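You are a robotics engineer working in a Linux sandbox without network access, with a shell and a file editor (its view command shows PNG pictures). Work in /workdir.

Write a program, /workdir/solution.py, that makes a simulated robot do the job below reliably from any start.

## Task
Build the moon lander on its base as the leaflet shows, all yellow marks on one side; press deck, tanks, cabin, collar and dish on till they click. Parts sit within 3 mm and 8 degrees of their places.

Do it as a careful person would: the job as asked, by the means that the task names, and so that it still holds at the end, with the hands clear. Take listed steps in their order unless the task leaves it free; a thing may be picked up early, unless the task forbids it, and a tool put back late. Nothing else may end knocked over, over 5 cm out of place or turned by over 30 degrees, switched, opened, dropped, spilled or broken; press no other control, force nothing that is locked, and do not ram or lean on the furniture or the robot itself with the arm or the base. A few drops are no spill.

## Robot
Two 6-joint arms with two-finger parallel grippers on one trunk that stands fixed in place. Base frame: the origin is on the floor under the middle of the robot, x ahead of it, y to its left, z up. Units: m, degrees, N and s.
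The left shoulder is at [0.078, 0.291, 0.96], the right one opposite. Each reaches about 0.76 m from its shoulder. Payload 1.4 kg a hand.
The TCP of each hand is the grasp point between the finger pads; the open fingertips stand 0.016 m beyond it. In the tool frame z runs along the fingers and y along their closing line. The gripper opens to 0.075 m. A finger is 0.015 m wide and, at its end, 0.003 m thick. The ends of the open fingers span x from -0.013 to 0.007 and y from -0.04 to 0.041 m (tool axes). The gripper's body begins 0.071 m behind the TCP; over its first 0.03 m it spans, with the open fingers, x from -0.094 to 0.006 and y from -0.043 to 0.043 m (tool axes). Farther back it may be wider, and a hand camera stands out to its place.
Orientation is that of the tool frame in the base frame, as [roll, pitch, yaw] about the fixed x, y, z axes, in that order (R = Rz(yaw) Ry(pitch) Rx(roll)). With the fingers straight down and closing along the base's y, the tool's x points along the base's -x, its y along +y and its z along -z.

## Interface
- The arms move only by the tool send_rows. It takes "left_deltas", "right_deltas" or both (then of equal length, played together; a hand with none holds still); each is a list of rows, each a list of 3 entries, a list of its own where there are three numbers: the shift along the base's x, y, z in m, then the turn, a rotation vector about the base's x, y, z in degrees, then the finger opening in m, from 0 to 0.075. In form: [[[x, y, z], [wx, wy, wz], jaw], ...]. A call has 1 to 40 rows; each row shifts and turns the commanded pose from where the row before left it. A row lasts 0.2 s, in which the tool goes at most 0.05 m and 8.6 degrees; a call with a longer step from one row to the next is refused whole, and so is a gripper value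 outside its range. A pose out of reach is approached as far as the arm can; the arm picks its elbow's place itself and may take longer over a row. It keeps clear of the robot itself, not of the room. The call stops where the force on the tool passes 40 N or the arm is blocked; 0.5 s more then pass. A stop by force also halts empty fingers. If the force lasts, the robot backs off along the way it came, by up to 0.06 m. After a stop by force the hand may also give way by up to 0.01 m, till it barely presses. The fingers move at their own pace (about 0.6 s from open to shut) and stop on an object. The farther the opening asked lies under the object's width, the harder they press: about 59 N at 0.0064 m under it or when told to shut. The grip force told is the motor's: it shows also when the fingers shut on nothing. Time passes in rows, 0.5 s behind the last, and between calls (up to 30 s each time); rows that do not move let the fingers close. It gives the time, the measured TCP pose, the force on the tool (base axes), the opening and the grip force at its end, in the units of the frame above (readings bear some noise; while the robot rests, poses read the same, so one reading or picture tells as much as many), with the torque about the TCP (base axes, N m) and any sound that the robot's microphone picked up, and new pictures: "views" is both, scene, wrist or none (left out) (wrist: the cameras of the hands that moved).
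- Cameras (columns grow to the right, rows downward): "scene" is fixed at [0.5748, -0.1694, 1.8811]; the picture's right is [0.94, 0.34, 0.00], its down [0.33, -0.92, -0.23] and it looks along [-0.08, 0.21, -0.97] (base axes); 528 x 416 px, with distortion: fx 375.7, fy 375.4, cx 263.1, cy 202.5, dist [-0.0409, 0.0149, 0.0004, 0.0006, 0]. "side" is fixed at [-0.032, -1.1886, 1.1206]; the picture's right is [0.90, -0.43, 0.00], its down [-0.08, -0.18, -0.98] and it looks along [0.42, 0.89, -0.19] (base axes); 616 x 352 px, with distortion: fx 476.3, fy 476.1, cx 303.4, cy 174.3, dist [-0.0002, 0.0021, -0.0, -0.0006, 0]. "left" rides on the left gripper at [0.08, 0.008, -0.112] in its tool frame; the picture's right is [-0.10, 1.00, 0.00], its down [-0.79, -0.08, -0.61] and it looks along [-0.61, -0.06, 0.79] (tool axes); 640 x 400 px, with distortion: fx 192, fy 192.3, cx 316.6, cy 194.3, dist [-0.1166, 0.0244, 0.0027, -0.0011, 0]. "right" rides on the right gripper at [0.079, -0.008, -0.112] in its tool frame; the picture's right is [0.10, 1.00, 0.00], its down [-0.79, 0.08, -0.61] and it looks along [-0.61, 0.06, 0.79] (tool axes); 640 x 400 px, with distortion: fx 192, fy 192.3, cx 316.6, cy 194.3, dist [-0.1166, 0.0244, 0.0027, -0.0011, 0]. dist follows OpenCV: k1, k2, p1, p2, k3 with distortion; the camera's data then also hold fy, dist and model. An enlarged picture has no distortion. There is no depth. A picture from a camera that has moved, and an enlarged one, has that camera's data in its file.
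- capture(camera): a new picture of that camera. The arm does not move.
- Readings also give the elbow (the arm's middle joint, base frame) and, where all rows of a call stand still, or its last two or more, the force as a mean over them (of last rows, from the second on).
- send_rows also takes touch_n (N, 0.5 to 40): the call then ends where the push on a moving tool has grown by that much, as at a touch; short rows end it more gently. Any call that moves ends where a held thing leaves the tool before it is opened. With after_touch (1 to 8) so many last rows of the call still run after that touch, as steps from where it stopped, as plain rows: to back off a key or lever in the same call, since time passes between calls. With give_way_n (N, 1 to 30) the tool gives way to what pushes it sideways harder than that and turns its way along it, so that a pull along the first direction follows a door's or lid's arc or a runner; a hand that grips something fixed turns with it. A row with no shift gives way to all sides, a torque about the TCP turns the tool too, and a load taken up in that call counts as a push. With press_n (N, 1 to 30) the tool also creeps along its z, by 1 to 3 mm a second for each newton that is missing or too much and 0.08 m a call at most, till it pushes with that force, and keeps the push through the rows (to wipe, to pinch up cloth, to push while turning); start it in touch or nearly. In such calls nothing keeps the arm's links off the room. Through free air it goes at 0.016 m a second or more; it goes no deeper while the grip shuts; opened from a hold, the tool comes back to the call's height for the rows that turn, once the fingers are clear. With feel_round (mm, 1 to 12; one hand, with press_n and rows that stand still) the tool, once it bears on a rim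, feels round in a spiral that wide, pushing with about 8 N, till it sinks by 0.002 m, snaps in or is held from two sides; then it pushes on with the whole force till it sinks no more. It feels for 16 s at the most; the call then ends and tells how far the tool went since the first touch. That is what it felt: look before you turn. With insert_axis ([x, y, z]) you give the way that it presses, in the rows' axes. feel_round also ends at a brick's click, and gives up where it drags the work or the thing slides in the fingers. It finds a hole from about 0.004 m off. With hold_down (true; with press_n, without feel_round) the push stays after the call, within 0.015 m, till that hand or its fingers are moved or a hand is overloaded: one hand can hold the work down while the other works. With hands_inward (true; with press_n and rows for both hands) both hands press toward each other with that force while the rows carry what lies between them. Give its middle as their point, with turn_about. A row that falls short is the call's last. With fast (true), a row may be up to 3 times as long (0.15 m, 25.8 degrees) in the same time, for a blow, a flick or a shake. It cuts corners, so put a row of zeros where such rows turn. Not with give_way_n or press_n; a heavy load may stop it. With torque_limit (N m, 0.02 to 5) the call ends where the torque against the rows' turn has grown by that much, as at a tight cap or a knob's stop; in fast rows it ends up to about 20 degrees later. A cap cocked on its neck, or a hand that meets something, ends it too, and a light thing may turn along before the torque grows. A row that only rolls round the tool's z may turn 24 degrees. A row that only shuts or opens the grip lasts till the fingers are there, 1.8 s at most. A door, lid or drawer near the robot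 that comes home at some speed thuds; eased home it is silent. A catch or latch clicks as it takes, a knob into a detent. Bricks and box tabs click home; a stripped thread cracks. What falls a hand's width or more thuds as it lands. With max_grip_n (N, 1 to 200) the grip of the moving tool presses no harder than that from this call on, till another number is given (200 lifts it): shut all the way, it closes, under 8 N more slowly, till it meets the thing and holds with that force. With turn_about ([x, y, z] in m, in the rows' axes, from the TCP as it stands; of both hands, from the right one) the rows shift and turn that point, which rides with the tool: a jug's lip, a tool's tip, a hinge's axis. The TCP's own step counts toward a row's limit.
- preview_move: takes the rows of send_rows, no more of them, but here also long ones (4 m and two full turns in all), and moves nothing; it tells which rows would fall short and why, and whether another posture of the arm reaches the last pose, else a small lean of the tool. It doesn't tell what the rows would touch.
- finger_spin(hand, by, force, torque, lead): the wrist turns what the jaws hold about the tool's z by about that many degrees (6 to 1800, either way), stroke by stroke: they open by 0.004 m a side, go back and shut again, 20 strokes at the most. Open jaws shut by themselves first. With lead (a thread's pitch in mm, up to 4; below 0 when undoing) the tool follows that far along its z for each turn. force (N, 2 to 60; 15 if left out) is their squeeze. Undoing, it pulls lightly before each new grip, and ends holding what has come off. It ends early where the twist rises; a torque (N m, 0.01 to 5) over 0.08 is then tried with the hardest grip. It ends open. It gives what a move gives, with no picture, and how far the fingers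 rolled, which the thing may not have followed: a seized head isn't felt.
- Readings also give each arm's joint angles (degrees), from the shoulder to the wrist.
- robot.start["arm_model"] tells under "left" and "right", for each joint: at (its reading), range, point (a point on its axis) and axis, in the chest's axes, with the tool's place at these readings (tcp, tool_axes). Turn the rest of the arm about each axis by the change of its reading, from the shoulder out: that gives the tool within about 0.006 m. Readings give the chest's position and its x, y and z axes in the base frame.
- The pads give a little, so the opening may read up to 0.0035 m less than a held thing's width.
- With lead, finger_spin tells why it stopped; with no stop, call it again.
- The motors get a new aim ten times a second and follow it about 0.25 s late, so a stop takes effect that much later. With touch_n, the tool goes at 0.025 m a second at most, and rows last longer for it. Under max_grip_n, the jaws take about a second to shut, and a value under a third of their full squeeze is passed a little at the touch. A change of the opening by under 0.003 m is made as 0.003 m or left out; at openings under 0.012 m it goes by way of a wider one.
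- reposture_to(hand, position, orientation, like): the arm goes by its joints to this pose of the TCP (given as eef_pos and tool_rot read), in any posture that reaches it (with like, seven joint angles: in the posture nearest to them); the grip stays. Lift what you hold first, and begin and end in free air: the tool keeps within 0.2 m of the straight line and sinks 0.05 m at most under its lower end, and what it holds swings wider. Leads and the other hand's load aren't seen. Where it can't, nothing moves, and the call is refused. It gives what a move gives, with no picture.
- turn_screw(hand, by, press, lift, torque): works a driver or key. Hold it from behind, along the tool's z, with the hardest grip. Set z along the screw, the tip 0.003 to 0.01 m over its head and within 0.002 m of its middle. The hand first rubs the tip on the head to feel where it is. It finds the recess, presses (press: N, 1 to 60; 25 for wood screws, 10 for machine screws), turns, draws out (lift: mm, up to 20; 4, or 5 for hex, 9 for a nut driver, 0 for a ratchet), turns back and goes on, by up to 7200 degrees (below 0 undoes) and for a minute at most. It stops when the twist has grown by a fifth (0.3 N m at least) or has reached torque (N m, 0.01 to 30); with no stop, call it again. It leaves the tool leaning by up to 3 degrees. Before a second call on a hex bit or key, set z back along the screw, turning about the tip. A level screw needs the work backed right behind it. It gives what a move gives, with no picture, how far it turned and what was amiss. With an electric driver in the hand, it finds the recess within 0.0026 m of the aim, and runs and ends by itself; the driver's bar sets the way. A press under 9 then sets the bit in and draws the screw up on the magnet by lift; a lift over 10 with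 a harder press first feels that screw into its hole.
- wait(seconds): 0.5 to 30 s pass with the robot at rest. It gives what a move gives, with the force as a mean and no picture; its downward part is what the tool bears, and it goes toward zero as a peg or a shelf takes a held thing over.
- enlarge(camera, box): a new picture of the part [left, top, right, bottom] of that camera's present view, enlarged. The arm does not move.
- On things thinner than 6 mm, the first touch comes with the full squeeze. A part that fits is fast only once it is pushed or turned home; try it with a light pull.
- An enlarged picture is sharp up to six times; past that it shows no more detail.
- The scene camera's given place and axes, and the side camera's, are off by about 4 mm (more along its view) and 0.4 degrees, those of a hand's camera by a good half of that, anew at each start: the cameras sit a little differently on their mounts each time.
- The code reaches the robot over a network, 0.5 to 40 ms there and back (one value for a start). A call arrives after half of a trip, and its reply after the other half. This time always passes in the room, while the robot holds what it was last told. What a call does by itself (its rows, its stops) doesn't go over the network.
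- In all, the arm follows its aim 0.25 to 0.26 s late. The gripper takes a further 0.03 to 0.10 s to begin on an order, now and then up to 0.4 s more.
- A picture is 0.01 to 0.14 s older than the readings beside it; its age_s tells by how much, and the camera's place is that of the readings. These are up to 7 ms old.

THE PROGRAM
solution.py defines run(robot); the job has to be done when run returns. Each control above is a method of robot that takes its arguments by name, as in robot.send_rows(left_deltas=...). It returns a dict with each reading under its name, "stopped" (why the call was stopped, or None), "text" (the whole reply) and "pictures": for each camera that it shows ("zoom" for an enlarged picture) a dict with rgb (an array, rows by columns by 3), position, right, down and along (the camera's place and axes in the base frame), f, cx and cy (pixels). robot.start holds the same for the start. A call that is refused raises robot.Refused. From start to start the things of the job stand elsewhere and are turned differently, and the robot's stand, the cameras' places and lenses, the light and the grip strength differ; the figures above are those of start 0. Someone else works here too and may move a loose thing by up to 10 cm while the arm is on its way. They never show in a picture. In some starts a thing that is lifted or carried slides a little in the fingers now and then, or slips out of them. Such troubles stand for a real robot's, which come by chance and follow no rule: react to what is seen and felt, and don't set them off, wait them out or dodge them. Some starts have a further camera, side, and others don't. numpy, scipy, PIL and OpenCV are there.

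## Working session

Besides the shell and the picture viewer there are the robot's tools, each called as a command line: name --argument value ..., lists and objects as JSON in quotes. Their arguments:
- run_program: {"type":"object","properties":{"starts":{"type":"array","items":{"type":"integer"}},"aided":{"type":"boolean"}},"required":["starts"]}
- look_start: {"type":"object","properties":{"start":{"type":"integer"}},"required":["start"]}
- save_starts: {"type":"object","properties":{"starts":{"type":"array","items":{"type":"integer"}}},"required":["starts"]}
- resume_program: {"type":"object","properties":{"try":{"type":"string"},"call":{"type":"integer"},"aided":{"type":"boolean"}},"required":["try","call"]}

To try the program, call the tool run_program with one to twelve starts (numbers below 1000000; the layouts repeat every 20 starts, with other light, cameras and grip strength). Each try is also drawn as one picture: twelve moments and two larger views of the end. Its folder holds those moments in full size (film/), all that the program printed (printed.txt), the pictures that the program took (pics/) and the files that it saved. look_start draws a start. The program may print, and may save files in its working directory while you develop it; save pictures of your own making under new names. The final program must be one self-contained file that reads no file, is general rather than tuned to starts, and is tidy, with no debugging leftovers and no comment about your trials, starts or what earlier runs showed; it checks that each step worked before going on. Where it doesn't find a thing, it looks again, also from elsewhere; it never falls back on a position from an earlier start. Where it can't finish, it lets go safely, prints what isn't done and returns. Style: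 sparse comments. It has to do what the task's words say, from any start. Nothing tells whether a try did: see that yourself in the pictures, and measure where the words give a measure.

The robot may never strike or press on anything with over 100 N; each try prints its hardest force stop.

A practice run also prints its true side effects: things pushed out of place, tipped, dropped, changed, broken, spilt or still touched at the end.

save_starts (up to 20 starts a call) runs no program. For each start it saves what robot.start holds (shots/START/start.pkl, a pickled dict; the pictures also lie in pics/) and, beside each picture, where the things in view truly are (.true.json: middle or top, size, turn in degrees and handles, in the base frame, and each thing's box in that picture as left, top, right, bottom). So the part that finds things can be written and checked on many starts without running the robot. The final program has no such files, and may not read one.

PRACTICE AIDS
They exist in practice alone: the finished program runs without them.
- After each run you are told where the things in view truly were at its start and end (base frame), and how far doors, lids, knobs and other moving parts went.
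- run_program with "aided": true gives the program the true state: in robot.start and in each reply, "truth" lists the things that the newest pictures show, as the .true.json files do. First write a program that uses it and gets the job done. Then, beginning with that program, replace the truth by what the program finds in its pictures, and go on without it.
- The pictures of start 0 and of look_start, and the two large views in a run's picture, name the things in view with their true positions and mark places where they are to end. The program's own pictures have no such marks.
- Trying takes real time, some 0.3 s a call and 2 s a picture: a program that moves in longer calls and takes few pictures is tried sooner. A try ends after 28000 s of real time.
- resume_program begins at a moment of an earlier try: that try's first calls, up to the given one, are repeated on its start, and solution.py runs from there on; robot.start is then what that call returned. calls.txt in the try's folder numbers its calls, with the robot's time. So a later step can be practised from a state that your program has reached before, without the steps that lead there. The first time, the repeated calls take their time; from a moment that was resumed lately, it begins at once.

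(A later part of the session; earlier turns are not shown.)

```bash
cd /workdir && cat dev.py && cat src/j_job.py
```

```text
import glob,pickle,sys,time,os,json
for _k in('OMP_NUM_THREADS','OPENBLAS_NUM_THREADS'): os.environ[_k]='1'
from PIL import Image
for _f in sorted(glob.glob('/workdir/src/*.py')): exec(compile(open(_f).read(),_f,'exec'))
np.set_printoptions(precision=4,suppress=True,linewidth=200)
def load(name):
    d=pickle.load(open(name+'.pkl','rb'));d['rgb']=np.array(Image.open(name+'.png').convert('RGB'));return d
def overlay(view,items,others=(),scale=1,gain=1.4,col=(255,0,255),spacing=3):
    im=cv2.resize(np.clip(view.rgb*float(gain),0,255).astype(np.uint8),None,fx=scale,fy=scale,interpolation=cv2.INTER_CUBIC)
    for it in items:
        sh,T=it[:2]
        k,uv,n=visible_edges(view,sh,T,[o for o in others if o[1] is not T],spacing/scale)
        for u in np.round((uv+.5)*scale-.5).astype(int): im[u[1],u[0]]=it[2] if len(it)>2 else col
    return im
def montage(ims,out,cols=2):
    h=max(i.shape[0] for i in ims);w=max(i.shape[1] for i in ims);rows=-(-len(ims)//cols)
    M=np.zeros((h*rows,w*cols,3),np.uint8)
    for j,im in enumerate(ims): M[j//cols*h:j//cols*h+im.shape[0],j%cols*w:j%cols*w+im.shape[1]]=im
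    Image.fromarray(M).save(out)

TRUE={'engine bell':'bell','landing leg':'leg','solar wing':'wing','moon rover':'rover','descent deck':'deck','orange lander tank':'orange tank','white lander tank':'white tank','crew cabin':'cabin','docking collar':'collar','dish antenna':'dish'}
def true_part(t):
    k=KINDS[TRUE[t['name']]]
    R=turn(EZ,t['yaw']+(90 if k.name in('deck','cabin') else 0))@turn(EX,t['tilt'])
    return Thing(k.shape,frame(R,np.array(t['centre'])-R@k.shape.centre),k)
def mat_at(s):
    c={12:(.466,-.10),14:(.465,.08),17:(.413,-.03)}.get(s%20) or pickle.load(open('/workdir/mats.pkl','rb'))[s%20][:2,3]
    return frame(p=[*c,.749])
def true_world(s):
    from tr import truth
    M=mat_at(s);w=World(Thing(MAT,M),Thing(BASE,M@frame(p=[.03,0,0])),Thing(RACK,M@frame(p=[.115,-.27,0])))
    w.parts=[true_part(t) for t in truth(s%20)]
    w.clutter=[box_thing((0,-.3,0),(.01,.25,.25),M@frame(turn(EY,35),[.19,0,-.009]))]
    return w

cv2.setNumThreads(1)
class LOG: f=None;t=0;n=0;t0=time.time()
def log(*a):
    if LOG.f: print(f'{LOG.t:6.1f}',*a,file=LOG.f,flush=True)
def start_log(): LOG.f=open('out.txt','w');os.makedirs('dbg',exist_ok=True)
def log_reply(arm,r):
    LOG.t=r.get('time_s',LOG.t);ex=[l for l in r['text'].split('\n') if not l.startswith(('left_','right_','chest','time_s','left joints allow','right joints allow','truth'))]
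    if arm in('capture','enlarge'): ex=[l for l in ex if 'heard' in l]
    if ex or r.get('stopped'): log('  REPLY',arm,r.get('stopped'),ex)
def keep(obj,name):
    for v in (obj if isinstance(obj,(list,tuple)) else obj.values() if isinstance(obj,dict) else [obj]):
        if isinstance(v,View): v.blurs={}
    pickle.dump(obj,open(name,'wb'))

NAMES={MAT:'mat',BASE:'base',RACK:'rack',PALM:'palm',CAMERA:'camera',FINGERS[1]:'f1',FINGERS[-1]:'f-1',**{k.shape:n for n,k in KINDS.items()}}
SHAPES={n:s for s,n in NAMES.items()}
def log_fit(sights,prior,root,best):
    if not LOG.f or 'judged' in (sys._getframe(2).f_code.co_name,): return
    LOG.n+=1;d=between(prior,best.T);nm=lambda L:[(NAMES[s],T,g) for s,T,g in L if s in NAMES]
    log(f'  fit#{LOG.n}','+'.join(NAMES[s.shape] for s in sights),'cam' if sights[0].T is not None else 'obj',f'score {best.score:.2f} n {best.count} strain {best.strain:.1f}',np.round(d[:3]/MM,1),np.round(np.degrees(d[3:]),1))
    views=list({id(s.view):s.view for s in sights}.values())
    if views[0].size[0]>700: return
    S=[(views.index(s.view),NAMES[s.shape],nm(s.others),s.T,s.spacing) for s in sights]
    V=[dict(png=cv2.imencode('.webp',v.rgb,[cv2.IMWRITE_WEBP_QUALITY,97])[1],f=v.f,c=v.c,dist=v.dist,T=v.T,size=v.size,given=v.given,riders=nm(v.riders)) for v in views]
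    pickle.dump((V,S,prior,root,best.T),open(f'dbg/{LOG.n}.pkl','wb'))
def load_fit(run,n):
    V,S,prior,root,X=pickle.load(open(glob.glob(f'/workdir/runs/{run}*/dbg/{n}.pkl')[0],'rb'));views=[];un=lambda L:[(SHAPES[s],T,g) for s,T,g in L]
    for d in V:
        v=View.__new__(View);v.__dict__.update(d);v.rgb=cv2.imdecode(d['png'],1);v.blurs={};v.riders=un(d['riders']);views.append(v)
    return [Sight(views[i],SHAPES[n],un(o),T,sp) for i,n,o,T,sp in S],prior,root,X
def draw_fit(sights,X,gain=1.5,im=None,col=(255,0,255),which=0):
    v=sights[which].view
    if im is None: im=np.clip(v.rgb*float(gain),0,255).astype(np.uint8)
    for s in sights:
        if s.view is v:
            for u in np.round(s.edges(X)[1]).astype(int): im[u[1]:u[1]+2,u[0]:u[0]+2]=col
    return im

def log_follow(arm,before,way,aim,motor,n,hold):
    if LOG.f:
        with open('moves.txt','a') as f: print(LOG.t,arm.side,n,hold,*np.r_[before,way,aim,motor,arm.q].round(3),file=f)
        log('  follow',arm.name,'step',np.round(motor-before,2),'miss',np.round(arm.q-motor,2))

import traceback
class _P(pickle.Pickler):
    def persistent_id(s,o):
        if isinstance(o,Shape) and o in NAMES: return ('s',NAMES[o])
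        if isinstance(o,Kind): return ('k',o.name)
        if isinstance(o,Controls): return ('c','')
        if isinstance(o,Plan): return ('n','')
def checkpoint(job):
    if LOG.f:
        for a in job.arms: a.lens.rgb=None;a.lens.blurs={}
        _P(open(f'dbg/state{job.robot.calls}.pkl','wb')).dump(job)
def restore(robot,path):
    C=Controls(robot) if robot else None
    class U(pickle.Unpickler):
        def persistent_load(s,i): return SHAPES[i[1]] if i[0]=='s' else {**KINDS,**{k.name:k for k in FIXTURES}}[i[1]] if i[0]=='k' else C if i[0]=='c' else None
    job=U(open(glob.glob(path)[0],'rb')).load()
    if C: C.calls=int(path.split('state')[-1][:-4])
    return job
class Abort(Exception): pass
def log_hitch(job):
    log('HITCH',' < '.join(f'{f.name}' for f in traceback.extract_tb(sys.exc_info()[2])[::-1]),sys.exc_info()[1]);LOG.h=getattr(LOG,'h',0)+1
    if LOG.h>=getattr(LOG,'maxh',6): raise Abort()
def log_survey(whole,w):
    if LOG.f:
        log('NOTE survey',len(w.loose()),'loose',[(p.kind.name,round(float(p.score),2)) for p in w.loose() if getattr(p,'score',9)<1.15]);whole.blurs={}
        cv2.imwrite(f'dbg/survey{int(LOG.t)}.jpg',overlay(whole,[(p.shape,p.T) for p in w.parts],[(t.shape,t.T,0) for t in (w.rack,w.base)],gain=1.1)[...,::-1]);whole.blurs={}
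        _P(open(f'dbg/survey{int(LOG.t)}.pkl','wb')).dump(whole)
def dev_run(robot,state=None,maxh=6):
    import resource
    start_log();LOG.maxh=maxh
    try:
        if state: restore(robot,f'/workdir/runs/{state[0]}*/dbg/state{state[1]}.pkl').build()
        else: run(robot)
    except Abort: log("NOTE aborted")
    except Exception: log(traceback.format_exc())
    log('cpu',round(time.process_time()),'real',round(time.time()-LOG.t0),'MB',resource.getrusage(0).ru_maxrss//1024)


# ---------------------------------------------------------------- the job

SEARCH_ORDER = ("deck", "cabin", "wing", "bell", "dish", "orange tank", "white tank", "rover", "collar", "leg")


class Job(Steps):
    """Works through the leaflet, and gets over what goes wrong."""

    def __init__(self, robot):
        super().__init__(robot)
        self.plan, self.failed, self.moves = None, [], 0

    @property
    def holder(self):
        return next((arm for arm in self.arms if arm.part), None)

    def survey(self):
        """Finds the loose parts from above; the first time, the fixtures too."""
        wide = take_picture(self.robot, "scene", None)
        world = self.world or World(Thing(MAT, find_mat(wide)))
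        whole = overview(self.robot, wide, world.mat.T)
        whole.T = fit([Sight(whole, MAT, [], world.mat.T)], whole.T, spread(6, 0.4)).T
        if not self.world:
            scan = Scan(whole, world, world.fixtures)
            scan.leaflet()
            found = [scan.find(kind, 1) for kind in FIXTURES]
            if not all(found):
                raise Hitch("the base and the rack are not both in view")
            world.base, world.rack = (Thing(thing.shape, thing.T) for thing, in found)
        scan = Scan(whole, world, world.fixtures + world.fitted())
        world.clutter = scan.leaflet()
        world.parts = world.fitted() + [arm.part for arm in self.arms if arm.part]
        for name in SEARCH_ORDER:
            world.parts += scan.find(KINDS[name], len(KINDS[name].seats) - sum(p.kind.name == name for p in world.parts))
        self.world, self.plan = world, None
        log_survey(whole, world)  #DEV

    def look_around(self):
        for arm in self.arms:
            self.park(arm)
        self.survey()

    def begin(self):
        for arm in self.arms:
            arm.resume()
            arm.follow([PARK], 0.05, hold=0)
        self.survey()
        for arm in self.arms:
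            above = apply(self.world.mat.T, np.array([-0.03, -0.16 * arm.side, 0.13]))
            self.travel(arm, frame(leaning(turn(EZ, 15 * arm.side) @ EY, -EZ, 20), above), 0.05)
            self.calibrate(arm)

    def next_move(self, names):
        """Goes on with the part in hand, or else with the uppermost part of the step that can be got at."""
        holder = self.holder
        if holder:
            if not self.plan or self.plan.part is not holder.part:
                self.plan = Plan(self.world, self.arms, holder.part, self.failed)
            move = self.plan.next_move(holder)
            if not move:
                raise Hitch(f"there is no way on with the {holder.part.kind.name}")
            return move
        if self.plan and self.plan.part.seat is None:
            move = self.plan.next_move()
            if move:
                return move
        for part in sorted(self.world.loose(names), key=lambda part: -part.centre[2]):
            self.plan = Plan(self.world, self.arms, part, self.failed)
            move = self.plan.next_move()
            if move:
                return move
        raise Hitch(f"no {' or '.join(names)} can be got at")

    def advance(self, names):
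        move = self.next_move(names)
        part = self.plan.part
        log("==", part.kind.name, move.verb, move.arm.name, round(move.cost, 1), "q", np.round(move.arm.joints_for(move.T @ move.grip.T)), "grip", np.round(move.grip.T[:3, 3] / MM), np.round(move.grip.T[:3, 2], 1), np.round(move.grip.T[:3, 1], 1), "call", self.robot.calls)  #DEV
        try:
            getattr(self, move.verb.replace(" ", "_"))(part, move)
        except Hitch:
            self.failed.append((move.verb, move.arm, move.T @ move.grip.T))
            raise

    def recover(self):
        """Gets the hands clear, and finds out what they hold and where everything lies."""
        if self.watcher:
            self.park(self.watcher)
        for arm in self.arms:
            if arm.part and arm.width < max(arm.grip.width - 0.0045, 0.0007):
                arm.part = arm.grip = None
            if not arm.part and arm.jaw < arm.width + 0.002:
                arm.set_jaw(arm.width + 0.008)
            if abs(arm.q - PARK).max() > 5:
                with contextlib.suppress(Hitch):
                    self.lift(arm)
        if self.holder:
            try:
                return self.measure_load(self.holder)
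            except Hitch:
                pass
        self.look_around()

    def build(self):
        for names in STEPS:
            while len(self.world.fitted(names)) < sum(len(KINDS[name].seats) for name in names):
                checkpoint(self)  #DEV
                self.moves += 1
                if self.moves > 150:
                    raise Hitch("too many attempts")
                try:
                    self.advance(names)
                except Hitch as hitch:
                    print("Trying again:", hitch)
                    log_hitch(self)  #DEV
                    self.recover()
        for arm in self.arms:
            self.park(arm)


def run(robot):
    job = Job(robot)
    job.begin()
    job.build()
```

```bash
cd /workdir && cat src/i_work.py
```

```text
# ---------------------------------------------------------------- moving and looking

class Handling:
    """Moves the arms among the things, and measures with their cameras."""

    def __init__(self, robot):
        self.robot, self.world, self.watcher = Controls(robot), None, None
        self.arms = [Arm(self.robot, name) for name in HANDS]

    def other(self, arm):
        return self.arms[self.arms[0] is arm]

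    def carried(self):
        for arm in self.arms:
            if arm.part:
                arm.part.T = arm.load

    def route(self, arm, q, jaw):
        """Postures that lead to q, with the least detour that keeps clear of everything."""
        self.carried()
        things = self.world.things(arm.part) + arm_things(self.other(arm), self.other(arm).links)
        balls, radii = hand_at(np.eye(4), jaw)[::2], RADII[::2]
        balls, radii = np.vstack([balls, BALLS[SIDES == 0]]), np.r_[radii, RADII[SIDES == 0]]
        if arm.part:
            points = apply(inv(arm.grip.T), arm.part.shape.points[arm.part.shape.lot < 80 / len(arm.part.shape.lot)])
            balls, radii = np.vstack([balls, points]), np.r_[radii, np.zeros(len(points))]
        detours = [np.array([-out, -up, 0, 0, 0, 0.0]) for out in (0, 20) for up in (0, 4, 8, 14, 22, 32)]
        best = -np.inf, None
        for first, last in sorted(itertools.product(detours, detours), key=lambda pair: abs(np.array(pair)).sum()):
            corners = [arm.links, arm.links + first, q + last, q]
            path = np.vstack([corners[:1]] + [np.linspace(a, b, int((abs(b - a) / [4.5, 2.8, 4, 7, 7, 8]).max()) + 2)[1:]
                                              for a, b in zip(corners, corners[1:]) if (a != b).any()])
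            at = apply(arm.pose_at(path), balls)
            gap = np.minimum(gaps(at, radii, things, 0.03), gaps(forearm(arm.side, path), np.full(5, 0.045), things, 0.03)).min(1)
            need = [0.7 * gap[k] + 0.25 * norm(at - at[k]).min(1) for k in (0, -1)]
            spare = (gap - np.minimum(np.min(need, 0), 0.028)).min()
            if spare > best[0]:
                best = spare, path[1:]
            if spare > -0.001:
                break
        log("  route", arm.name, "spare", round(best[0] / MM, 1), "rows", len(best[1]), first[:2], last[:2])  #DEV
        if best[0] < -0.022:
            raise Hitch(f"the {arm.name} arm finds no free way")
        return best[1]

    def park(self, arm):
        if self.watcher is arm:
            self.watcher = None
        if abs(arm.q - PARK).max() > 5:
            arm.trim = np.eye(4)
            arm.follow(self.route(arm, PARK, arm.width), hold=0)

    def travel(self, arm, T, jaw=None, alone=True):
        if alone:
            self.park(self.other(arm))
        arm.trim = np.eye(4)
        q = arm.joints_for(T)
        if not np.isfinite(q).all():
            raise Hitch(f"the {arm.name} arm cannot reach")
        arm.follow(self.route(arm, q, arm.width if jaw is None else jaw), jaw)

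    def blockers(self, arm, *but):
        """What may hide something from an arm's camera, apart from its own hand."""
        things = [self.world.base, self.world.rack] + self.world.parts
        return ([(t.shape, t.T, 0.0 if t.seat is not None or not t.kind else 0.001) for t in things
                 if t and t not in but and t is not arm.part]
                + [(shape, T, 0.001) for shape, T in self.other(arm).shapes()])

    def locate(self, arm, marks):
        """Finds where the arm's camera is; marks pairs its views with things whose places are known."""
        self.carried()
        prior, sights = arm.pose @ arm.mount, []
        for view, things in marks:
            view = copy.copy(view)
            if arm.part:
                view.riders = view.riders + [(arm.part.shape, inv(prior) @ arm.load, 0.001)]
            sights += [Sight(view, t.shape, self.blockers(arm, t), t.T) for t in things]
        found = seek(sights, prior, arm.camera_spread())
        if found.score < 0.25:
            raise Hitch(f"the {arm.name} camera does not show what it should")
        arm.learn(found.T, 4 * found.cov)
        for view, _ in marks:
            view.T = found.T

    def orient(self, arm):
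        self.locate(arm, [(arm.picture(), self.world.fixtures + self.world.fitted(["deck"]))])

    def calibrate(self, arm):
        """Finds how the camera sits on the hand, by the fingers."""
        tips = np.array([[0, y * arm.width / 2, z] for y in (-1, 1) for z in (0.016, -0.02)])
        view = arm.picture(apply(arm.pose, tips), 0.012)
        view.riders = []
        sights = [Sight(view, shape, [], T) for shape, T in hand_shapes(np.eye(4), arm.width)[:2]]
        found = fit(sights, arm.mount, spread(2.5, 0)[:, :3])
        if found.score > 0.35:
            arm.mount = found.T
        self.orient(arm)

    def inspect(self, arm, part, shift=3.0, degrees=4.0):
        """Measures a part that lies free."""
        view = arm.picture(part.corners, 0.004 * shift)
        level = angle(part.T[:3, 2], EZ) < 3 and part.kind.name != "leg"
        root = hinged(part.T, frame(p=part.centre), [shift, shift, 1 if level else 2],
                      [1 if level else degrees] * 2 + [degrees])
        found = seek([Sight(view, part.shape, self.blockers(arm, part))], part.T, root)
        if found.score < 0.33:
            raise Hitch(f"the {part.kind.name} is not where it was")
        part.T = found.T

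    def measure_load(self, arm, sights=None):
        """Measures how the part sits in the fingers."""
        self.carried()
        part = arm.part
        sights = sights or [Sight(arm.picture(part.corners, 0.008), part.shape, self.blockers(arm))]
        found = seek(sights, part.T, hinged(part.T, arm.pose @ frame(p=PAD), [1.5, 0.8, 1.5], [2.5, 4, 2.5]))
        if found.count >= 25:
            if found.score < 0.3:
                raise Hitch(f"the {part.kind.name} is not seen in the hand")
            part.T, arm.grip = found.T, replace(arm.grip, T=inv(found.T) @ arm.pose)

    def close(self, arm, part, grip):
        arm.set_jaw(0)
        log("  closed on", round(arm.width / MM, 1), "of", round(grip.width / MM, 1))  #DEV
        if not max(grip.width - 0.0045, 0.0007) < arm.width < grip.width + 0.003:
            raise Hitch(f"the fingers missed the {part.kind.name}")
        held = inv(arm.pose) @ part.T
        planned = inv(grip.T)
        held = frame(swing(held[:3, :3] @ planned[1, :3], EY)) @ held
        held = shifted(held, -apply(held @ grip.T, PAD)[1] * EY)
        arm.part, arm.grip = part, Grip(inv(held), grip.width, 0.0, grip.firm)

    def let_go(self, arm, opening):
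        self.carried()
        arm.send([arm.rest()] * 2)
        arm.set_jaw(opening)
        arm.part = arm.grip = None

    def lift(self, arm, by=HOVER):
        arm.follow(arm.straight(raised(arm.pose, by)), hold=1)


# ---------------------------------------------------------------- the steps of a plan

class Steps(Handling):

    def pick(self, part, move):
        arm, grip = move.arm, move.grip
        part.T = move.T
        self.travel(arm, raised(part.T @ grip.T, HOVER), move.opening)
        self.orient(arm)
        self.inspect(arm, part)
        goal = part.T @ grip.T
        if norm(between(arm.pose, goal)[:2]) > 0.003:
            arm.follow(arm.straight(raised(goal, HOVER - 0.005)), hold=1)
        arm.follow(arm.straight(raised(goal, 0.004), 0.007))
        self.inspect(arm, part, 1.5, 2.0)
        arm.settle(part.T @ grip.T, 0.002)
        self.close(arm, part, grip)
        self.lift(arm)
        self.measure_load(arm)

    def set_down(self, part, move):
        arm = move.arm
        self.travel(arm, raised(move.T @ arm.grip.T, HOVER))
        self.orient(arm)
        self.measure_load(arm)
        goal = move.T @ arm.grip.T
        arm.follow(arm.straight(raised(goal, 0.004), 0.007))
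        self.sink(arm, apply(arm.load, part.shape.corners)[:, 2].min() - self.world.mat.T[2, 3] + 0.002)
        self.let_go(arm, move.opening)
        part.T = shifted(move.T, between(move.T, part.T)[:3] * [1, 1, 0])
        self.lift(arm)

    def sink(self, arm, by):
        """Lowers the hand by the shoulder alone, so that the wrist stays as it is."""
        step = -by / leverage(arm.side, arm.links, arm.pose[:3, 3])[2, 1] * np.eye(6)[1]
        arm.follow(arm.links + step * np.linspace(0, 1, int(abs(by) / 0.003) + 2)[1:, None])

    def meet(self, taker, giver, error):
        """The taker measures the offered part: a turn is put down to the giver's grip, a shift to its own arm."""
        part, pivot = giver.part, giver.pose @ frame(p=PAD)
        sight = Sight(taker.picture(part.corners, 0.004 * error + 0.004), part.shape, self.blockers(taker, part))
        found = seek([sight], part.T, hinged(part.T, pivot, error, error))
        if found.score < 0.33:
            raise Hitch(f"the {taker.name} camera does not show the {part.kind.name}")
        moved = apply(found.T @ inv(part.T), pivot[:3, 3]) - pivot[:3, 3]
        taker.trim, part.T = shifted(taker.trim, -moved), shifted(found.T, -moved)
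        giver.grip = replace(giver.grip, T=inv(part.T) @ giver.pose)

    def hand_over(self, part, move):
        taker, giver, grip = move.arm, self.other(move.arm), move.grip
        self.travel(giver, move.T @ giver.grip.T)
        self.measure_load(giver)
        self.travel(taker, backed(part.T @ grip.T), move.opening, alone=False)
        for back, error in ((0.014, 5.0), (0.0, 1.5), (0.0, 1.0)):
            self.meet(taker, giver, error)
            goal = backed(part.T @ grip.T, back)
            if norm(between(taker.pose, goal)[:3]) > 0.005:
                taker.follow(taker.straight(goal, 0.006))
            taker.settle(goal, 0.0012 + back / 5)
        self.close(taker, part, grip)
        giver.part = None
        self.let_go(giver, giver.grip.width + 0.008)
        giver.follow(giver.straight(backed(giver.pose)), hold=0)
        self.park(giver)
        self.measure_load(taker)

    def post_watcher(self, holder, seat):
        """Has the free arm look on from the side."""
        arm = self.other(holder)
        T = vantage(arm, holder, seat, self.world)
        if T is not None:
            with contextlib.suppress(Hitch):
                self.travel(arm, T, alone=False)
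                self.orient(arm)
                self.watcher = arm

    def watch(self, worker, part, seat):
        """Close views of a part and its seat from both arms, each camera placed by what carries the seat."""
        self.carried()
        carrier, sights = self.world.carrier(part.kind), []
        socket = apply(part.T, part.shape.corners[norm(part.shape.corners[:, :2]) < 0.07])
        near = [carrier] + ([self.world.carrier(carrier.kind)] if carrier.kind and carrier.kind.round else [])
        built = [self.world.base] + [thing for thing in self.world.fitted() if thing is not part]
        for arm in filter(None, (worker, self.watcher)):
            view = arm.picture(np.vstack([socket, seat[:3, 3]]), 0.016 if arm is worker else 0.03)
            wide = [] if carrier.kind else [(arm.picture(), self.world.fixtures)]
            for marks in (near, built):
                with contextlib.suppress(Hitch):
                    self.locate(arm, [(view, marks)] + wide)
                    sights.append(Sight(view, part.shape, self.blockers(arm, part)))
                    break
        if not sights:
            raise Hitch(f"no camera shows the seat of the {part.kind.name}")
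        return sights

    def study(self, arm, seat):
        """The pose of the part in the hand, in the axes of its seat."""
        self.measure_load(arm, self.watch(arm, arm.part, seat))
        found = inv(seat) @ arm.load
        log("  STUDY", np.round(found[:3, 3] / MM, 2), np.round(np.degrees(rotvec(found[:3, :3])), 1), "F", arm.force, "grip", np.round(arm.grip.T[:3, 3] / MM, 1))  #DEV
        return found

    def align(self, arm, seat, aside):
        """Brings the socket to where lowering the shoulder takes it onto the peg, or a little aside."""
        kind = arm.part.kind
        top = apply(seat, kind.peg * EZ) + aside
        for attempt in range(14):
            found = self.study(arm, seat)
            mouth = arm.load[:3, 3]
            J = leverage(arm.side, arm.links, mouth)[:3, :3]
            slant = J[:, 1] / J[2, 1]
            height = mouth[2] - top[2]
            miss = (mouth - top - (height + 0.0007) * slant)[:2]
            turned = np.degrees(norm(rotvec(found[:3, :3])[:2 if kind.round else 3]))
            log("  miss", np.round(miss / MM, 2), "height", round(height / MM, 1), "turned", round(turned, 1))  #DEV
            if norm(miss) < (0.8 + 0.06 * attempt) * MM and turned < 2 + 0.15 * attempt and height < 0.012:
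                break
            goal = shifted(seat, top - seat[:3, 3] + 0.007 * slant) @ arm.grip.T
            if height > 0.016 or turned > 1.8 + 0.15 * attempt:
                arm.follow(arm.straight(raised(goal, 0.002), 0.006))
                continue
            flat = J[:2] - np.outer(slant[:2], J[2])
            step = np.zeros(6)
            step[[0, 2]] = np.linalg.solve(flat[:, [0, 2]], -miss)
            step[:3] *= norm(flat.T) * abs(step[:3]) > 0.0004
            after = height + J[2] @ step[:3]
            if not 0.0025 < after < 0.011:
                step[1] = (0.007 - after) / J[2, 1]
            arm.follow([arm.links + step])
        return height

    def engage(self, arm, seat):
        """Lowers the socket onto its peg. It is aimed short, as the wrist lets it slide on till it drops in."""
        kind = arm.part.kind
        slide = sliding(arm.side, arm.links, arm.load[:3, 3])
        for extra in (0, 1.2, -1.2, 0, 2.2, -2.2):
            by = self.align(arm, seat, -(2.8 * slide + extra * unit(slide)) * MM) + min(kind.peg, 0.008)
            for step in range(4):
                if step % 2 and above < 0.0022 and norm(aside) < 0.002:
                    self.push(arm, seat, (6,))
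                else:
                    self.sink(arm, by)
                found = self.study(arm, seat)
                aside, above = seat[:3, :2] @ found[:2, 3], found[2, 3] - kind.peg
                log("  NOTE sunk", step, "along", round(aside @ unit(slide) / MM, 1), "across", round(np.cross(aside, unit(slide))[2] / MM, 1), "above", round(above / MM, 1), "slide", round(norm(slide), 2))  #DEV
                if above < -0.0015 and norm(aside) < (0.006 if kind.name == "bell" else 0.0027):
                    return found
                coming = np.clip(aside @ unit(slide), -0.007 * norm(slide), 0) * unit(slide)
                if norm(aside - coming) > 0.0018 + max(above - 0.001, 0) * 0.5:
                    break
                by = max(above, 0) + 0.007
            self.sink(arm, min(above, 0) - 0.012)
        raise Hitch(f"the {kind.name} does not find its peg")

    def push(self, arm, seat, forces):
        """Aims the part at its seat, and then past it with each force in turn, till it clicks."""
        mouth, clicks = apply(inv(arm.pose), arm.load[:3, 3]), self.robot.clicks
        q = arm.trimmed(shifted(arm.load, seat[:3, 3] - arm.load[:3, 3]) @ arm.grip.T, mouth, 180)
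        lead = q + arm.drag.mean(0) + np.ptp(arm.drag, axis=0) / 2 * np.eye(6)[1]
        past = windup(arm.side, q, seat[:3, 3], -EZ)
        aims, reached = list(np.linspace(arm.aim, lead, 4)[1:]), 0
        for force in forces:
            aims += [lead + f * past for f in [*np.arange(reached, force, 2.5), force, force]]
            try:
                arm.send(aims)
            except Stop:
                return
            log("  pushed", force, "F", arm.force)  #DEV
            aims, reached = [], force
            if self.robot.clicks > clicks:
                break
        arm.send([lead + f * past for f in np.linspace(reached, 1, int(reached / 6) + 2)[1:]])

    def drive_home(self, arm, seat):
        kind, clicks = arm.part.kind, self.robot.clicks
        if self.engage(arm, seat)[2, 3] > 0.014:
            arm.follow(arm.straight(raised(seat, 0.004) @ arm.grip.T, 0.004))
            self.study(arm, seat)
        for attempt in range(3):
            if self.robot.clicks == clicks:
                self.push(arm, seat, (13, 19, 25, 31) if kind.clicks else (4 + 4 * attempt,))
            height = self.study(arm, seat)[2, 3]
            if self.robot.clicks > clicks if kind.clicks else height < 0.0013:
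                return
        raise Hitch(f"the {kind.name} does not go home")

    def fit(self, part, move):
        arm, kind, seat, clicks = move.arm, part.kind, move.T, self.robot.clicks
        self.travel(arm, raised(seat, kind.peg + 0.025) @ arm.grip.T)
        self.orient(arm)
        self.post_watcher(arm, seat)
        try:
            self.drive_home(arm, seat)
        except Hitch:
            if not (kind.clicks and self.robot.clicks > clicks):
                raise
        self.let_go(arm, move.opening)
        part.T, part.seat = seat, move.seat
        self.lift(arm)
        found = fit(self.watch(arm, part, seat), seat, spread(2, 3))
        log("  CHECK", round(found.score, 2), found.count, np.round(between(seat, found.T)[:3] / MM, 1), np.round(np.degrees(between(seat, found.T)[3:])))  #DEV
        self.park(self.other(arm))
```

```bash
cd /workdir && cat src/f_world.py src/g_plan.py
```

```text
# ---------------------------------------------------------------- the room

@dataclass(eq=False)
class Thing:
    """Something in the room. A part has a kind and, once it is fitted, the number of its seat."""
    shape: Shape
    T: np.ndarray
    kind: Kind = None
    seat: int = None

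    @property
    def corners(self):
        return apply(self.T, self.shape.corners)

    @property
    def centre(self):
        return apply(self.T, self.shape.centre)


def box_thing(low, high, T=np.eye(4)):
    (x, y, _), (a, b, _) = np.add(high, low) / 2 / MM, np.subtract(high, low) / 2 / MM
    s = Shape(100.0)
    s.block("wood", a, b, low[2] / MM, high[2] / MM, x=x, y=y)
    return Thing(s.finish(), T)


def gaps(balls, radii, things, far):
    """The least gap between each set of balls and each thing, up to far."""
    sets, reach = balls.reshape(-1, len(radii), 3), radii[:, None] + far
    out = np.full((len(sets), len(things)), far)
    low, high = (sets - reach).min(1), (sets + reach).max(1)
    for k, thing in enumerate(things):
        corners = thing.corners
        a, b = corners.min(0), corners.max(0)
        rows = np.flatnonzero(((low < b) & (high > a)).all(1))
        if len(rows):
            near = sets[rows]
            i, j = np.nonzero(((near > a - reach) & (near < b + reach)).all(2))
            np.minimum.at(out[:, k], rows[i], thing.shape.distance(apply(inv(thing.T), near[i, j])) - radii[j])
    return out.reshape(balls.shape[:-2] + (len(things),))


def arm_things(arm, q):
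    """The room that an arm's hand and forearm take up in a posture."""
    hand = [Thing(*item) for item in hand_shapes(arm.pose_at(q), arm.width)]
    return hand + [Thing(LINK, frame(p=point)) for point in forearm(arm.side, q)]


def hidden(eyes, targets, things):
    """Whether something lies between each eye and its target."""
    points = targets[..., None, :] + (eyes - targets)[..., None, :] * np.linspace(0.12, 1, 16)[:, None]
    return (gaps(points, np.zeros(16), things, 0.002) < 0.002).any(-1)


def crowding(T, opening, things, ways, least=0.0008, easy=0.006):
    """The cost of having the hand at each pose, and on its way there, among the things."""
    cost = np.zeros(len(T))
    for first in range(0, len(T), 150):
        some = slice(first, first + 150)
        balls = hand_at(T[some], opening[some])
        gap = gaps(balls[None] + ways[:, some, None], RADII, things, easy).min(0)
        cost[some] = np.where(gap < least, np.inf, 2 * (1 - gap / easy) ** 2).sum(1)
    return cost


class World:
    """What is known of the table: its fixtures, the parts, and what merely is in the way, as the robot's stand and the wall."""

    def __init__(self, mat, base=None, rack=None):
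        self.mat, self.base, self.rack = mat, base, rack
        self.table = box_thing((-0.3, -1, -0.1), (1, 1, MAT.low[2]), mat.T)
        self.room = [self.table, box_thing((-0.2, -0.39, 0.7), (0.16, 0.39, 0.875)),
                     box_thing((-1, 0.7, -0.1), (1, 0.9, 1), mat.T)]
        self.parts, self.clutter = [], []

    @property
    def fixtures(self):
        return [thing for thing in (self.mat, self.base, self.rack) if thing]

    def things(self, *but):
        return [t for t in self.fixtures + self.parts + self.clutter + self.room if t not in but]

    def loose(self, names=KINDS):
        return [part for part in self.parts if part.seat is None and part.kind.name in names]

    def fitted(self, names=KINDS):
        return [part for part in self.parts if part.seat is not None and part.kind.name in names]

    def carrier(self, kind):
        return self.base if kind.carrier == "base" else self.fitted([kind.carrier])[0]

    def seats(self, kind):
        """The poses of the free seats for a kind of part, by their numbers."""
        taken = [part.seat for part in self.fitted([kind.name])]
        return {k: self.carrier(kind).T @ T for k, T in enumerate(kind.seats) if k not in taken}

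    def clearings(self, part, count=10):
        """Points of the mat, well apart, that have room for the part."""
        span = norm((part.shape.corners - part.shape.centre) @ part.kind.rests[0][:2].T).max()
        inset = min(span + 0.004, 0.042)
        x, y = np.meshgrid(*(np.arange(inset - half, half - inset, 0.008) for half in MAT.high[:2]))
        points = apply(self.mat.T, np.stack([x, y, 0 * x], -1).reshape(-1, 3))
        room = np.full(len(points), span + 0.05)
        for thing in self.things(part, self.mat, *self.room):
            outline = cv2.convexHull(thing.corners[:, :2].astype(np.float32))
            near = np.flatnonzero(norm((points - thing.centre)[:, :2]) < thing.shape.radius + room)
            room[near] = np.minimum(room[near], [-cv2.pointPolygonTest(outline, p, True) for p in points[near, :2]])
        merit, chosen = np.where(room > span + 0.005, room - 0.03 * points[:, 0], -np.inf), []
        while len(chosen) < count and np.isfinite(merit.max()):
            chosen.append(points[merit.argmax()])
            merit[norm(points - chosen[-1]) < 0.085] = -np.inf
        return chosen


# ---------------------------------------------------------------- planning

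HOVER = 0.035
SLACKS = ((0.007, 0.0), (0.004, 0.8), (0.0025, 2.5))
LETTING_GO = ((0.0035, 0.0), (0.0017, 1.5))
SETTING_DOWN, HANDING_OVER = 4.0, 5.0


def awkward(q):
    """The cost of postures that come near the ends of the joints."""
    room = np.minimum(q - LOW, HIGH - q)
    cost = 2 * (np.maximum(1 - room / [10, 15, 32, 18, 55, 18], 0) ** 2).sum(-1)
    return np.where((room > 0).all(-1), cost, np.inf)


def access(arm, T, width, things, slacks, rise=HOVER, force=0.0):
    """The cost of bringing the tool down to each pose, and the opening with which to do it."""
    shape = T.shape[:-2]
    T, width = T.reshape(-1, 4, 4), np.broadcast_to(width, shape).ravel()
    q = arm.joints_for(T)
    reach = np.maximum(awkward(q), awkward(arm.joints_for(shifted(T, rise * EZ))))
    live = np.flatnonzero(np.isfinite(reach))
    if force and len(live):
        pressing = q[live] + windup(arm.side, q[live], T[live, :3, 3], -force * EZ)
        reach[live] = np.maximum(reach[live], awkward(pressing) / 2)
    cost, opening = np.full(len(T), np.inf), width.copy()
    for slack, extra in slacks:
        live = np.flatnonzero(reach + extra + 1.0 < cost)
        ways = np.linspace(0, rise, 3)[:, None, None] * np.tile(EZ, (len(live), 1))
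        wide = np.minimum(width[live] + 2 * slack, WIDEST)
        new = reach[live] + extra + crowding(T[live], wide, things, ways)
        better = new < cost[live]
        cost[live[better]], opening[live[better]] = new[better], wide[better]
    return cost.reshape(shape), opening.reshape(shape)


def backed(T, by=HOVER):
    return shifted(T, -by * T[..., :3, 2])


@functools.cache
def meeting_poses():
    """Poses in the air between the arms at which a part may change hands."""
    R = Rotation.random(2400, random_state=0).as_matrix()
    return frame(R, np.array([[0.36, 0, 0.98], [0.42, 0, 0.98], [0.42, 0, 1.04]])[np.arange(len(R)) % 3])


def meeting_costs(side, grip):
    """For each meeting pose, the cost for an arm of holding the part there and of backing away."""
    T = meeting_poses() @ grip.T
    balls = hand_at(T, WIDEST, SIDES == 0) - RADII[SIDES == 0, None]
    free = (balls[..., 2].min(1) > 0.9) & (balls[..., 0].min(1) > 0.18)
    cost = np.maximum(awkward(posture(side, T)), awkward(posture(side, backed(T))))
    return np.where(free, cost + (side * T[:, 1, 2] - 1) ** 2 / 2, np.inf).astype(np.float32)


def sharing_costs(kind, held, offered):
    """The cost of taking a part with each offered grip while the other hand holds it."""
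    T, width = np.array([g.T for g in offered]), np.array([g.width for g in offered])
    ways = -np.linspace(0, HOVER, 3)[:, None, None] * T[:, :3, 2]
    other = [Thing(shape, U) for shape, U in hand_shapes(held.T, held.width + 0.008)]
    cost = crowding(T, width + 0.012, other, ways, 0.003, 0.012) / 2
    live = np.flatnonzero(np.isfinite(cost))
    cost[live] += crowding(T[live], width[live] + 0.012, [Thing(kind.shape, np.eye(4))], ways[:, live])
    eyes = apply(T[live], EYE[None])[:, 0] + ways[::2, live]
    for target, extra in ((T[live, :3, 3], 3.0), (kind.shape.centre[None], 1.0)):
        cost[live] += extra * hidden(eyes, target, other).sum(0)
    return cost


@functools.cache
def meetings(kind):
    """The grips with which a hand can take the part in the air, and what is known of them beforehand."""
    spins = kind.spins[::max(kind.ways // 4, 1)]
    offered = [Grip(S @ g.T, g.width, g.cost, g.firm) for S in spins for g in kind.grips]
    costs = {side: np.array([meeting_costs(side, g) for g in offered]) for side in (-1, 1)}
    pairs = {side: np.array([(costs[side][k] + costs[-side]).min(1) for k in range(len(kind.grips))]) for side in costs}
    sharing = np.array([sharing_costs(kind, g, offered) for g in kind.grips])
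    return offered, costs, {side: pairs[side] + sharing for side in pairs}


def vantage(arm, holder, seat, world):
    """The pose from which the free arm sees best what the holder cannot: how far from its camera the part is."""
    part, T = holder.part, raised(seat, holder.part.kind.peg + 0.003)
    bearing, slope, aside, distance = np.array(list(itertools.product(
        range(-120, 121, 12), (8, 18, 30, 45), (-30, 0, 30), (0.27, 0.33, 0.4)))).T
    R = turn(EZ, bearing + aside) @ turn(EY, slope + 12) @ FLANGE
    eyes = T[:3, 3] - distance[:, None] * (turn(EZ, bearing) @ turn(EY, slope) @ EX)
    poses = frame(R, eyes - R @ arm.mount[:3, 3])
    q = arm.joints_for(poses)
    cost = np.where(eyes[:, 2] > world.mat.T[2, 3] + 0.11, awkward(q) + abs(aside) / 150 - 4 * distance, np.inf)
    live = np.flatnonzero(cost < 2)
    things = world.things(part) + arm_things(holder, holder.nearest(seat @ holder.grip.T))
    things += arm_things(holder, holder.nearest(raised(T, HOVER) @ holder.grip.T))
    still = np.zeros((1, len(live), 3))
    cost[live] += crowding(poses[live], np.full(len(live), arm.width), things, still, 0.04, 0.07)
    cost[live[gaps(forearm(arm.side, q[live]), np.zeros(5), things, 0.08).min(1) < 0.08]] = np.inf
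    sight = unit(T[:3, 3] - apply(T @ holder.grip.T, holder.mount[:3, 3]))
    blockers = [(shape, U, MM) for shape, U in hand_shapes(T @ holder.grip.T, holder.width)]
    blockers += [(thing.shape, thing.T, 0) for thing in [world.base] + world.fitted()]
    lens, best = copy.copy(arm.lens), (-1, None)
    for k in np.argsort(cost)[:min(150, np.sum(cost < 2))]:
        lens.T = poses[k] @ arm.mount
        index, uv, normal = visible_edges(lens, part.shape, T, blockers, 0.7)
        points = part.shape.points[index]
        shown = np.sum((lens.pixels(apply(T, points) + MM * sight) - uv) * normal, 1) ** 2 @ np.exp(-norm(points) / 0.04)
        best = max(best, (np.log(shown + 1e-6) - cost[k], poses[k]), key=lambda pair: pair[0])
    log("  vantage", round(best[0], 1), np.sum(cost < 2), best[1] is not None and np.round(arm.joints_for(best[1])))  #DEV
    return best[1]


@dataclass
class Move:
    """One step for a part: the grip is in the axes of the part at its pose T."""
    verb: str
    cost: float
    arm: Arm = None
    T: np.ndarray = None
    grip: Grip = None
    opening: float = WIDEST
    seat: int = None


class Plan:
    """The cheapest way to a seat from every grip, setting the part down or handing it over where needed."""

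    def __init__(self, world, arms, part, failed):
        self.world, self.arms, self.part, self.kind, self.failed = world, arms, part, part.kind, failed
        self.things = world.things(part)
        self.grips = np.array([g.T for g in self.kind.grips])
        self.widths, self.costs, firm = np.array([(g.width, g.cost, g.firm) for g in self.kind.grips]).T
        self.numbers, seats = zip(*world.seats(self.kind).items())
        self.seats = np.array(seats)[:, None] @ self.kind.spins
        self.value = {}
        for arm in arms:
            self.value[arm] = np.full(len(firm), np.inf)
            self.value[arm][firm > 0] = self.fitting(arm, self.grips[firm > 0], self.widths[firm > 0])[0].min((0, 1))
        self.places, self.regrips, self.handing = [], None, False

    def blamed(self, verb, arm, T):
        """An extra cost for poses of the tool like those at which this step failed before."""
        cost = np.zeros(T.shape[:-2])
        for was, who, U in self.failed:
            if (was, who) == (verb, arm):
                cost += 2 * np.exp(-norm(T[..., :3, 3] - U[:3, 3]) / 0.03 - norm(norm(T[..., :3, :3] - U[:3, :3])) / 0.6)
        return cost

    def fitting(self, arm, grips, widths):
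        T = self.seats[:, :, None] @ grips
        cost, opening = access(arm, T, widths, self.things, LETTING_GO, self.kind.peg + 0.025, 28 * self.kind.clicks)
        live = np.isfinite(cost)
        eyes, mouths = apply(T[live], EYE[None])[:, 0], np.broadcast_to(self.seats[:, :, None], T.shape)[live][:, :3, 3]
        cost[live] += 2 * hidden(eyes + self.kind.peg * EZ, mouths + (self.kind.peg + 0.002) * EZ, self.things)
        return cost + self.blamed("fit", arm, T), opening

    def reaching(self, arm, places, grips, widths):
        """Costs and openings by place, spin and grip for a part that lies in each place."""
        held = self.kind.spins[:, None] @ grips
        cost = np.full((len(places),) + held.shape[:2], np.inf)
        opening = cost.copy()
        for rest in np.unique(places[:, 2].round(4), axis=0):
            same = np.flatnonzero((places[:, 2].round(4) == rest).all(1))
            T, width = (places[same[0]] @ held).reshape(-1, 4, 4), np.tile(widths, len(held))
            ways = np.linspace(0, HOVER, 3)[:, None, None] * np.tile(EZ, (len(T), 1))
            own = crowding(T, np.minimum(width + 0.008, WIDEST), [Thing(self.kind.shape, places[same[0]])], ways, easy=0.003)
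            low = (hand_at(T, width)[..., 2] - RADII).min(1) - self.world.table.corners[:, 2].max()
            k = np.flatnonzero(np.isfinite(own) & (low > 0) & (T[:, 2, 2] < -0.3))
            found, wide = access(arm, places[same, None] @ held.reshape(-1, 4, 4)[k], width[k], self.things, SLACKS)
            index = (same[:, None],) + np.unravel_index(k, held.shape[:2])
            cost[index], opening[index] = found + own[k] + 2 * T[k, 2, 1] ** 2, wide
        return cost, opening

    def widen(self):
        """Adds the next sort of detour; tells whether there was one left."""
        if self.regrips is None:
            for point, yaw in itertools.product(self.world.clearings(self.part), range(0, 360, 360 if self.kind.round else 15)):
                R = turn(EZ, yaw) @ self.kind.rests[0]
                foot = np.r_[(R @ self.kind.shape.centre)[:2], (self.kind.shape.corners @ R[2]).min()]
                self.places.append(frame(R, point - foot))
            self.places = np.array(self.places).reshape(-1, 4, 4)
            self.regrips = {arm: self.reaching(arm, self.places, self.grips, self.widths)[0].min(1) for arm in self.arms}
        elif not self.handing:
            self.handing = True
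        else:
            return False
        for _ in range(4):
            self.onward = np.min([(self.regrips[arm] + self.costs + self.value[arm]).min(1) for arm in self.arms], 0)
            for arm, other in (self.arms, self.arms[::-1]):
                down = (self.regrips[arm] + self.onward[:, None]).min(0, initial=np.inf) + SETTING_DOWN
                self.value[arm] = np.minimum(self.value[arm], down)
                if self.handing:
                    over = meetings(self.kind)[2][arm.side] + self.taken(other)
                    self.value[arm] = np.minimum(self.value[arm], over.min(1) + HANDING_OVER)
        return True

    def taken(self, arm):
        return np.resize(self.value[arm] + self.costs, len(meetings(self.kind)[0]))

    def picks(self):
        T = self.part.T
        for arm in self.arms:
            cost, opening = (v[0] for v in self.reaching(arm, T[None], self.grips, self.widths))
            cost += self.costs + self.value[arm] + self.blamed("pick", arm, T @ self.kind.spins[:, None] @ self.grips)
            spin, k = np.unravel_index(cost.argmin(), cost.shape)
            yield Move("pick", cost.min(), arm, T @ self.kind.spins[spin], self.kind.grips[k], opening[spin, k])

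    def onwards(self, arm):
        grip = arm.grip
        if grip.firm:
            cost, opening = (v[..., 0] for v in self.fitting(arm, grip.T[None], [grip.width]))
            k = np.unravel_index(cost.argmin(), cost.shape)
            yield Move("fit", cost[k], arm, self.seats[k], grip, opening[k], self.numbers[k[0]])
        if len(self.places):
            cost, opening = (v[..., 0] for v in self.reaching(arm, self.places, grip.T[None], [grip.width]))
            cost += self.onward[:, None] + SETTING_DOWN
            k = np.unravel_index(cost.argmin(), cost.shape)
            yield Move("set down", cost[k], arm, self.places[k[0]] @ self.kind.spins[k[1]], grip, opening[k])
        if self.handing:
            other = self.arms[self.arms[0] is arm]
            offered, costs, _ = meetings(self.kind)
            cost = costs[other.side] + meeting_costs(arm.side, grip)
            cost = cost + (sharing_costs(self.kind, grip, offered) + self.taken(other) + HANDING_OVER)[:, None]
            k, at = np.unravel_index(cost.argmin(), cost.shape)
            yield Move("hand over", cost[k, at], other, meeting_poses()[at], offered[k], offered[k].width + 0.012)

    def next_move(self, holder=None):
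        while True:
            moves = self.onwards(holder) if holder else self.picks()
            best = min(moves, key=lambda move: move.cost, default=Move("", np.inf))
            enough = 3 + SETTING_DOWN * (1 + (self.regrips is not None)) + 3 * (holder is None)
            if best.cost < enough or not self.widen():
                return best if np.isfinite(best.cost) else None
```

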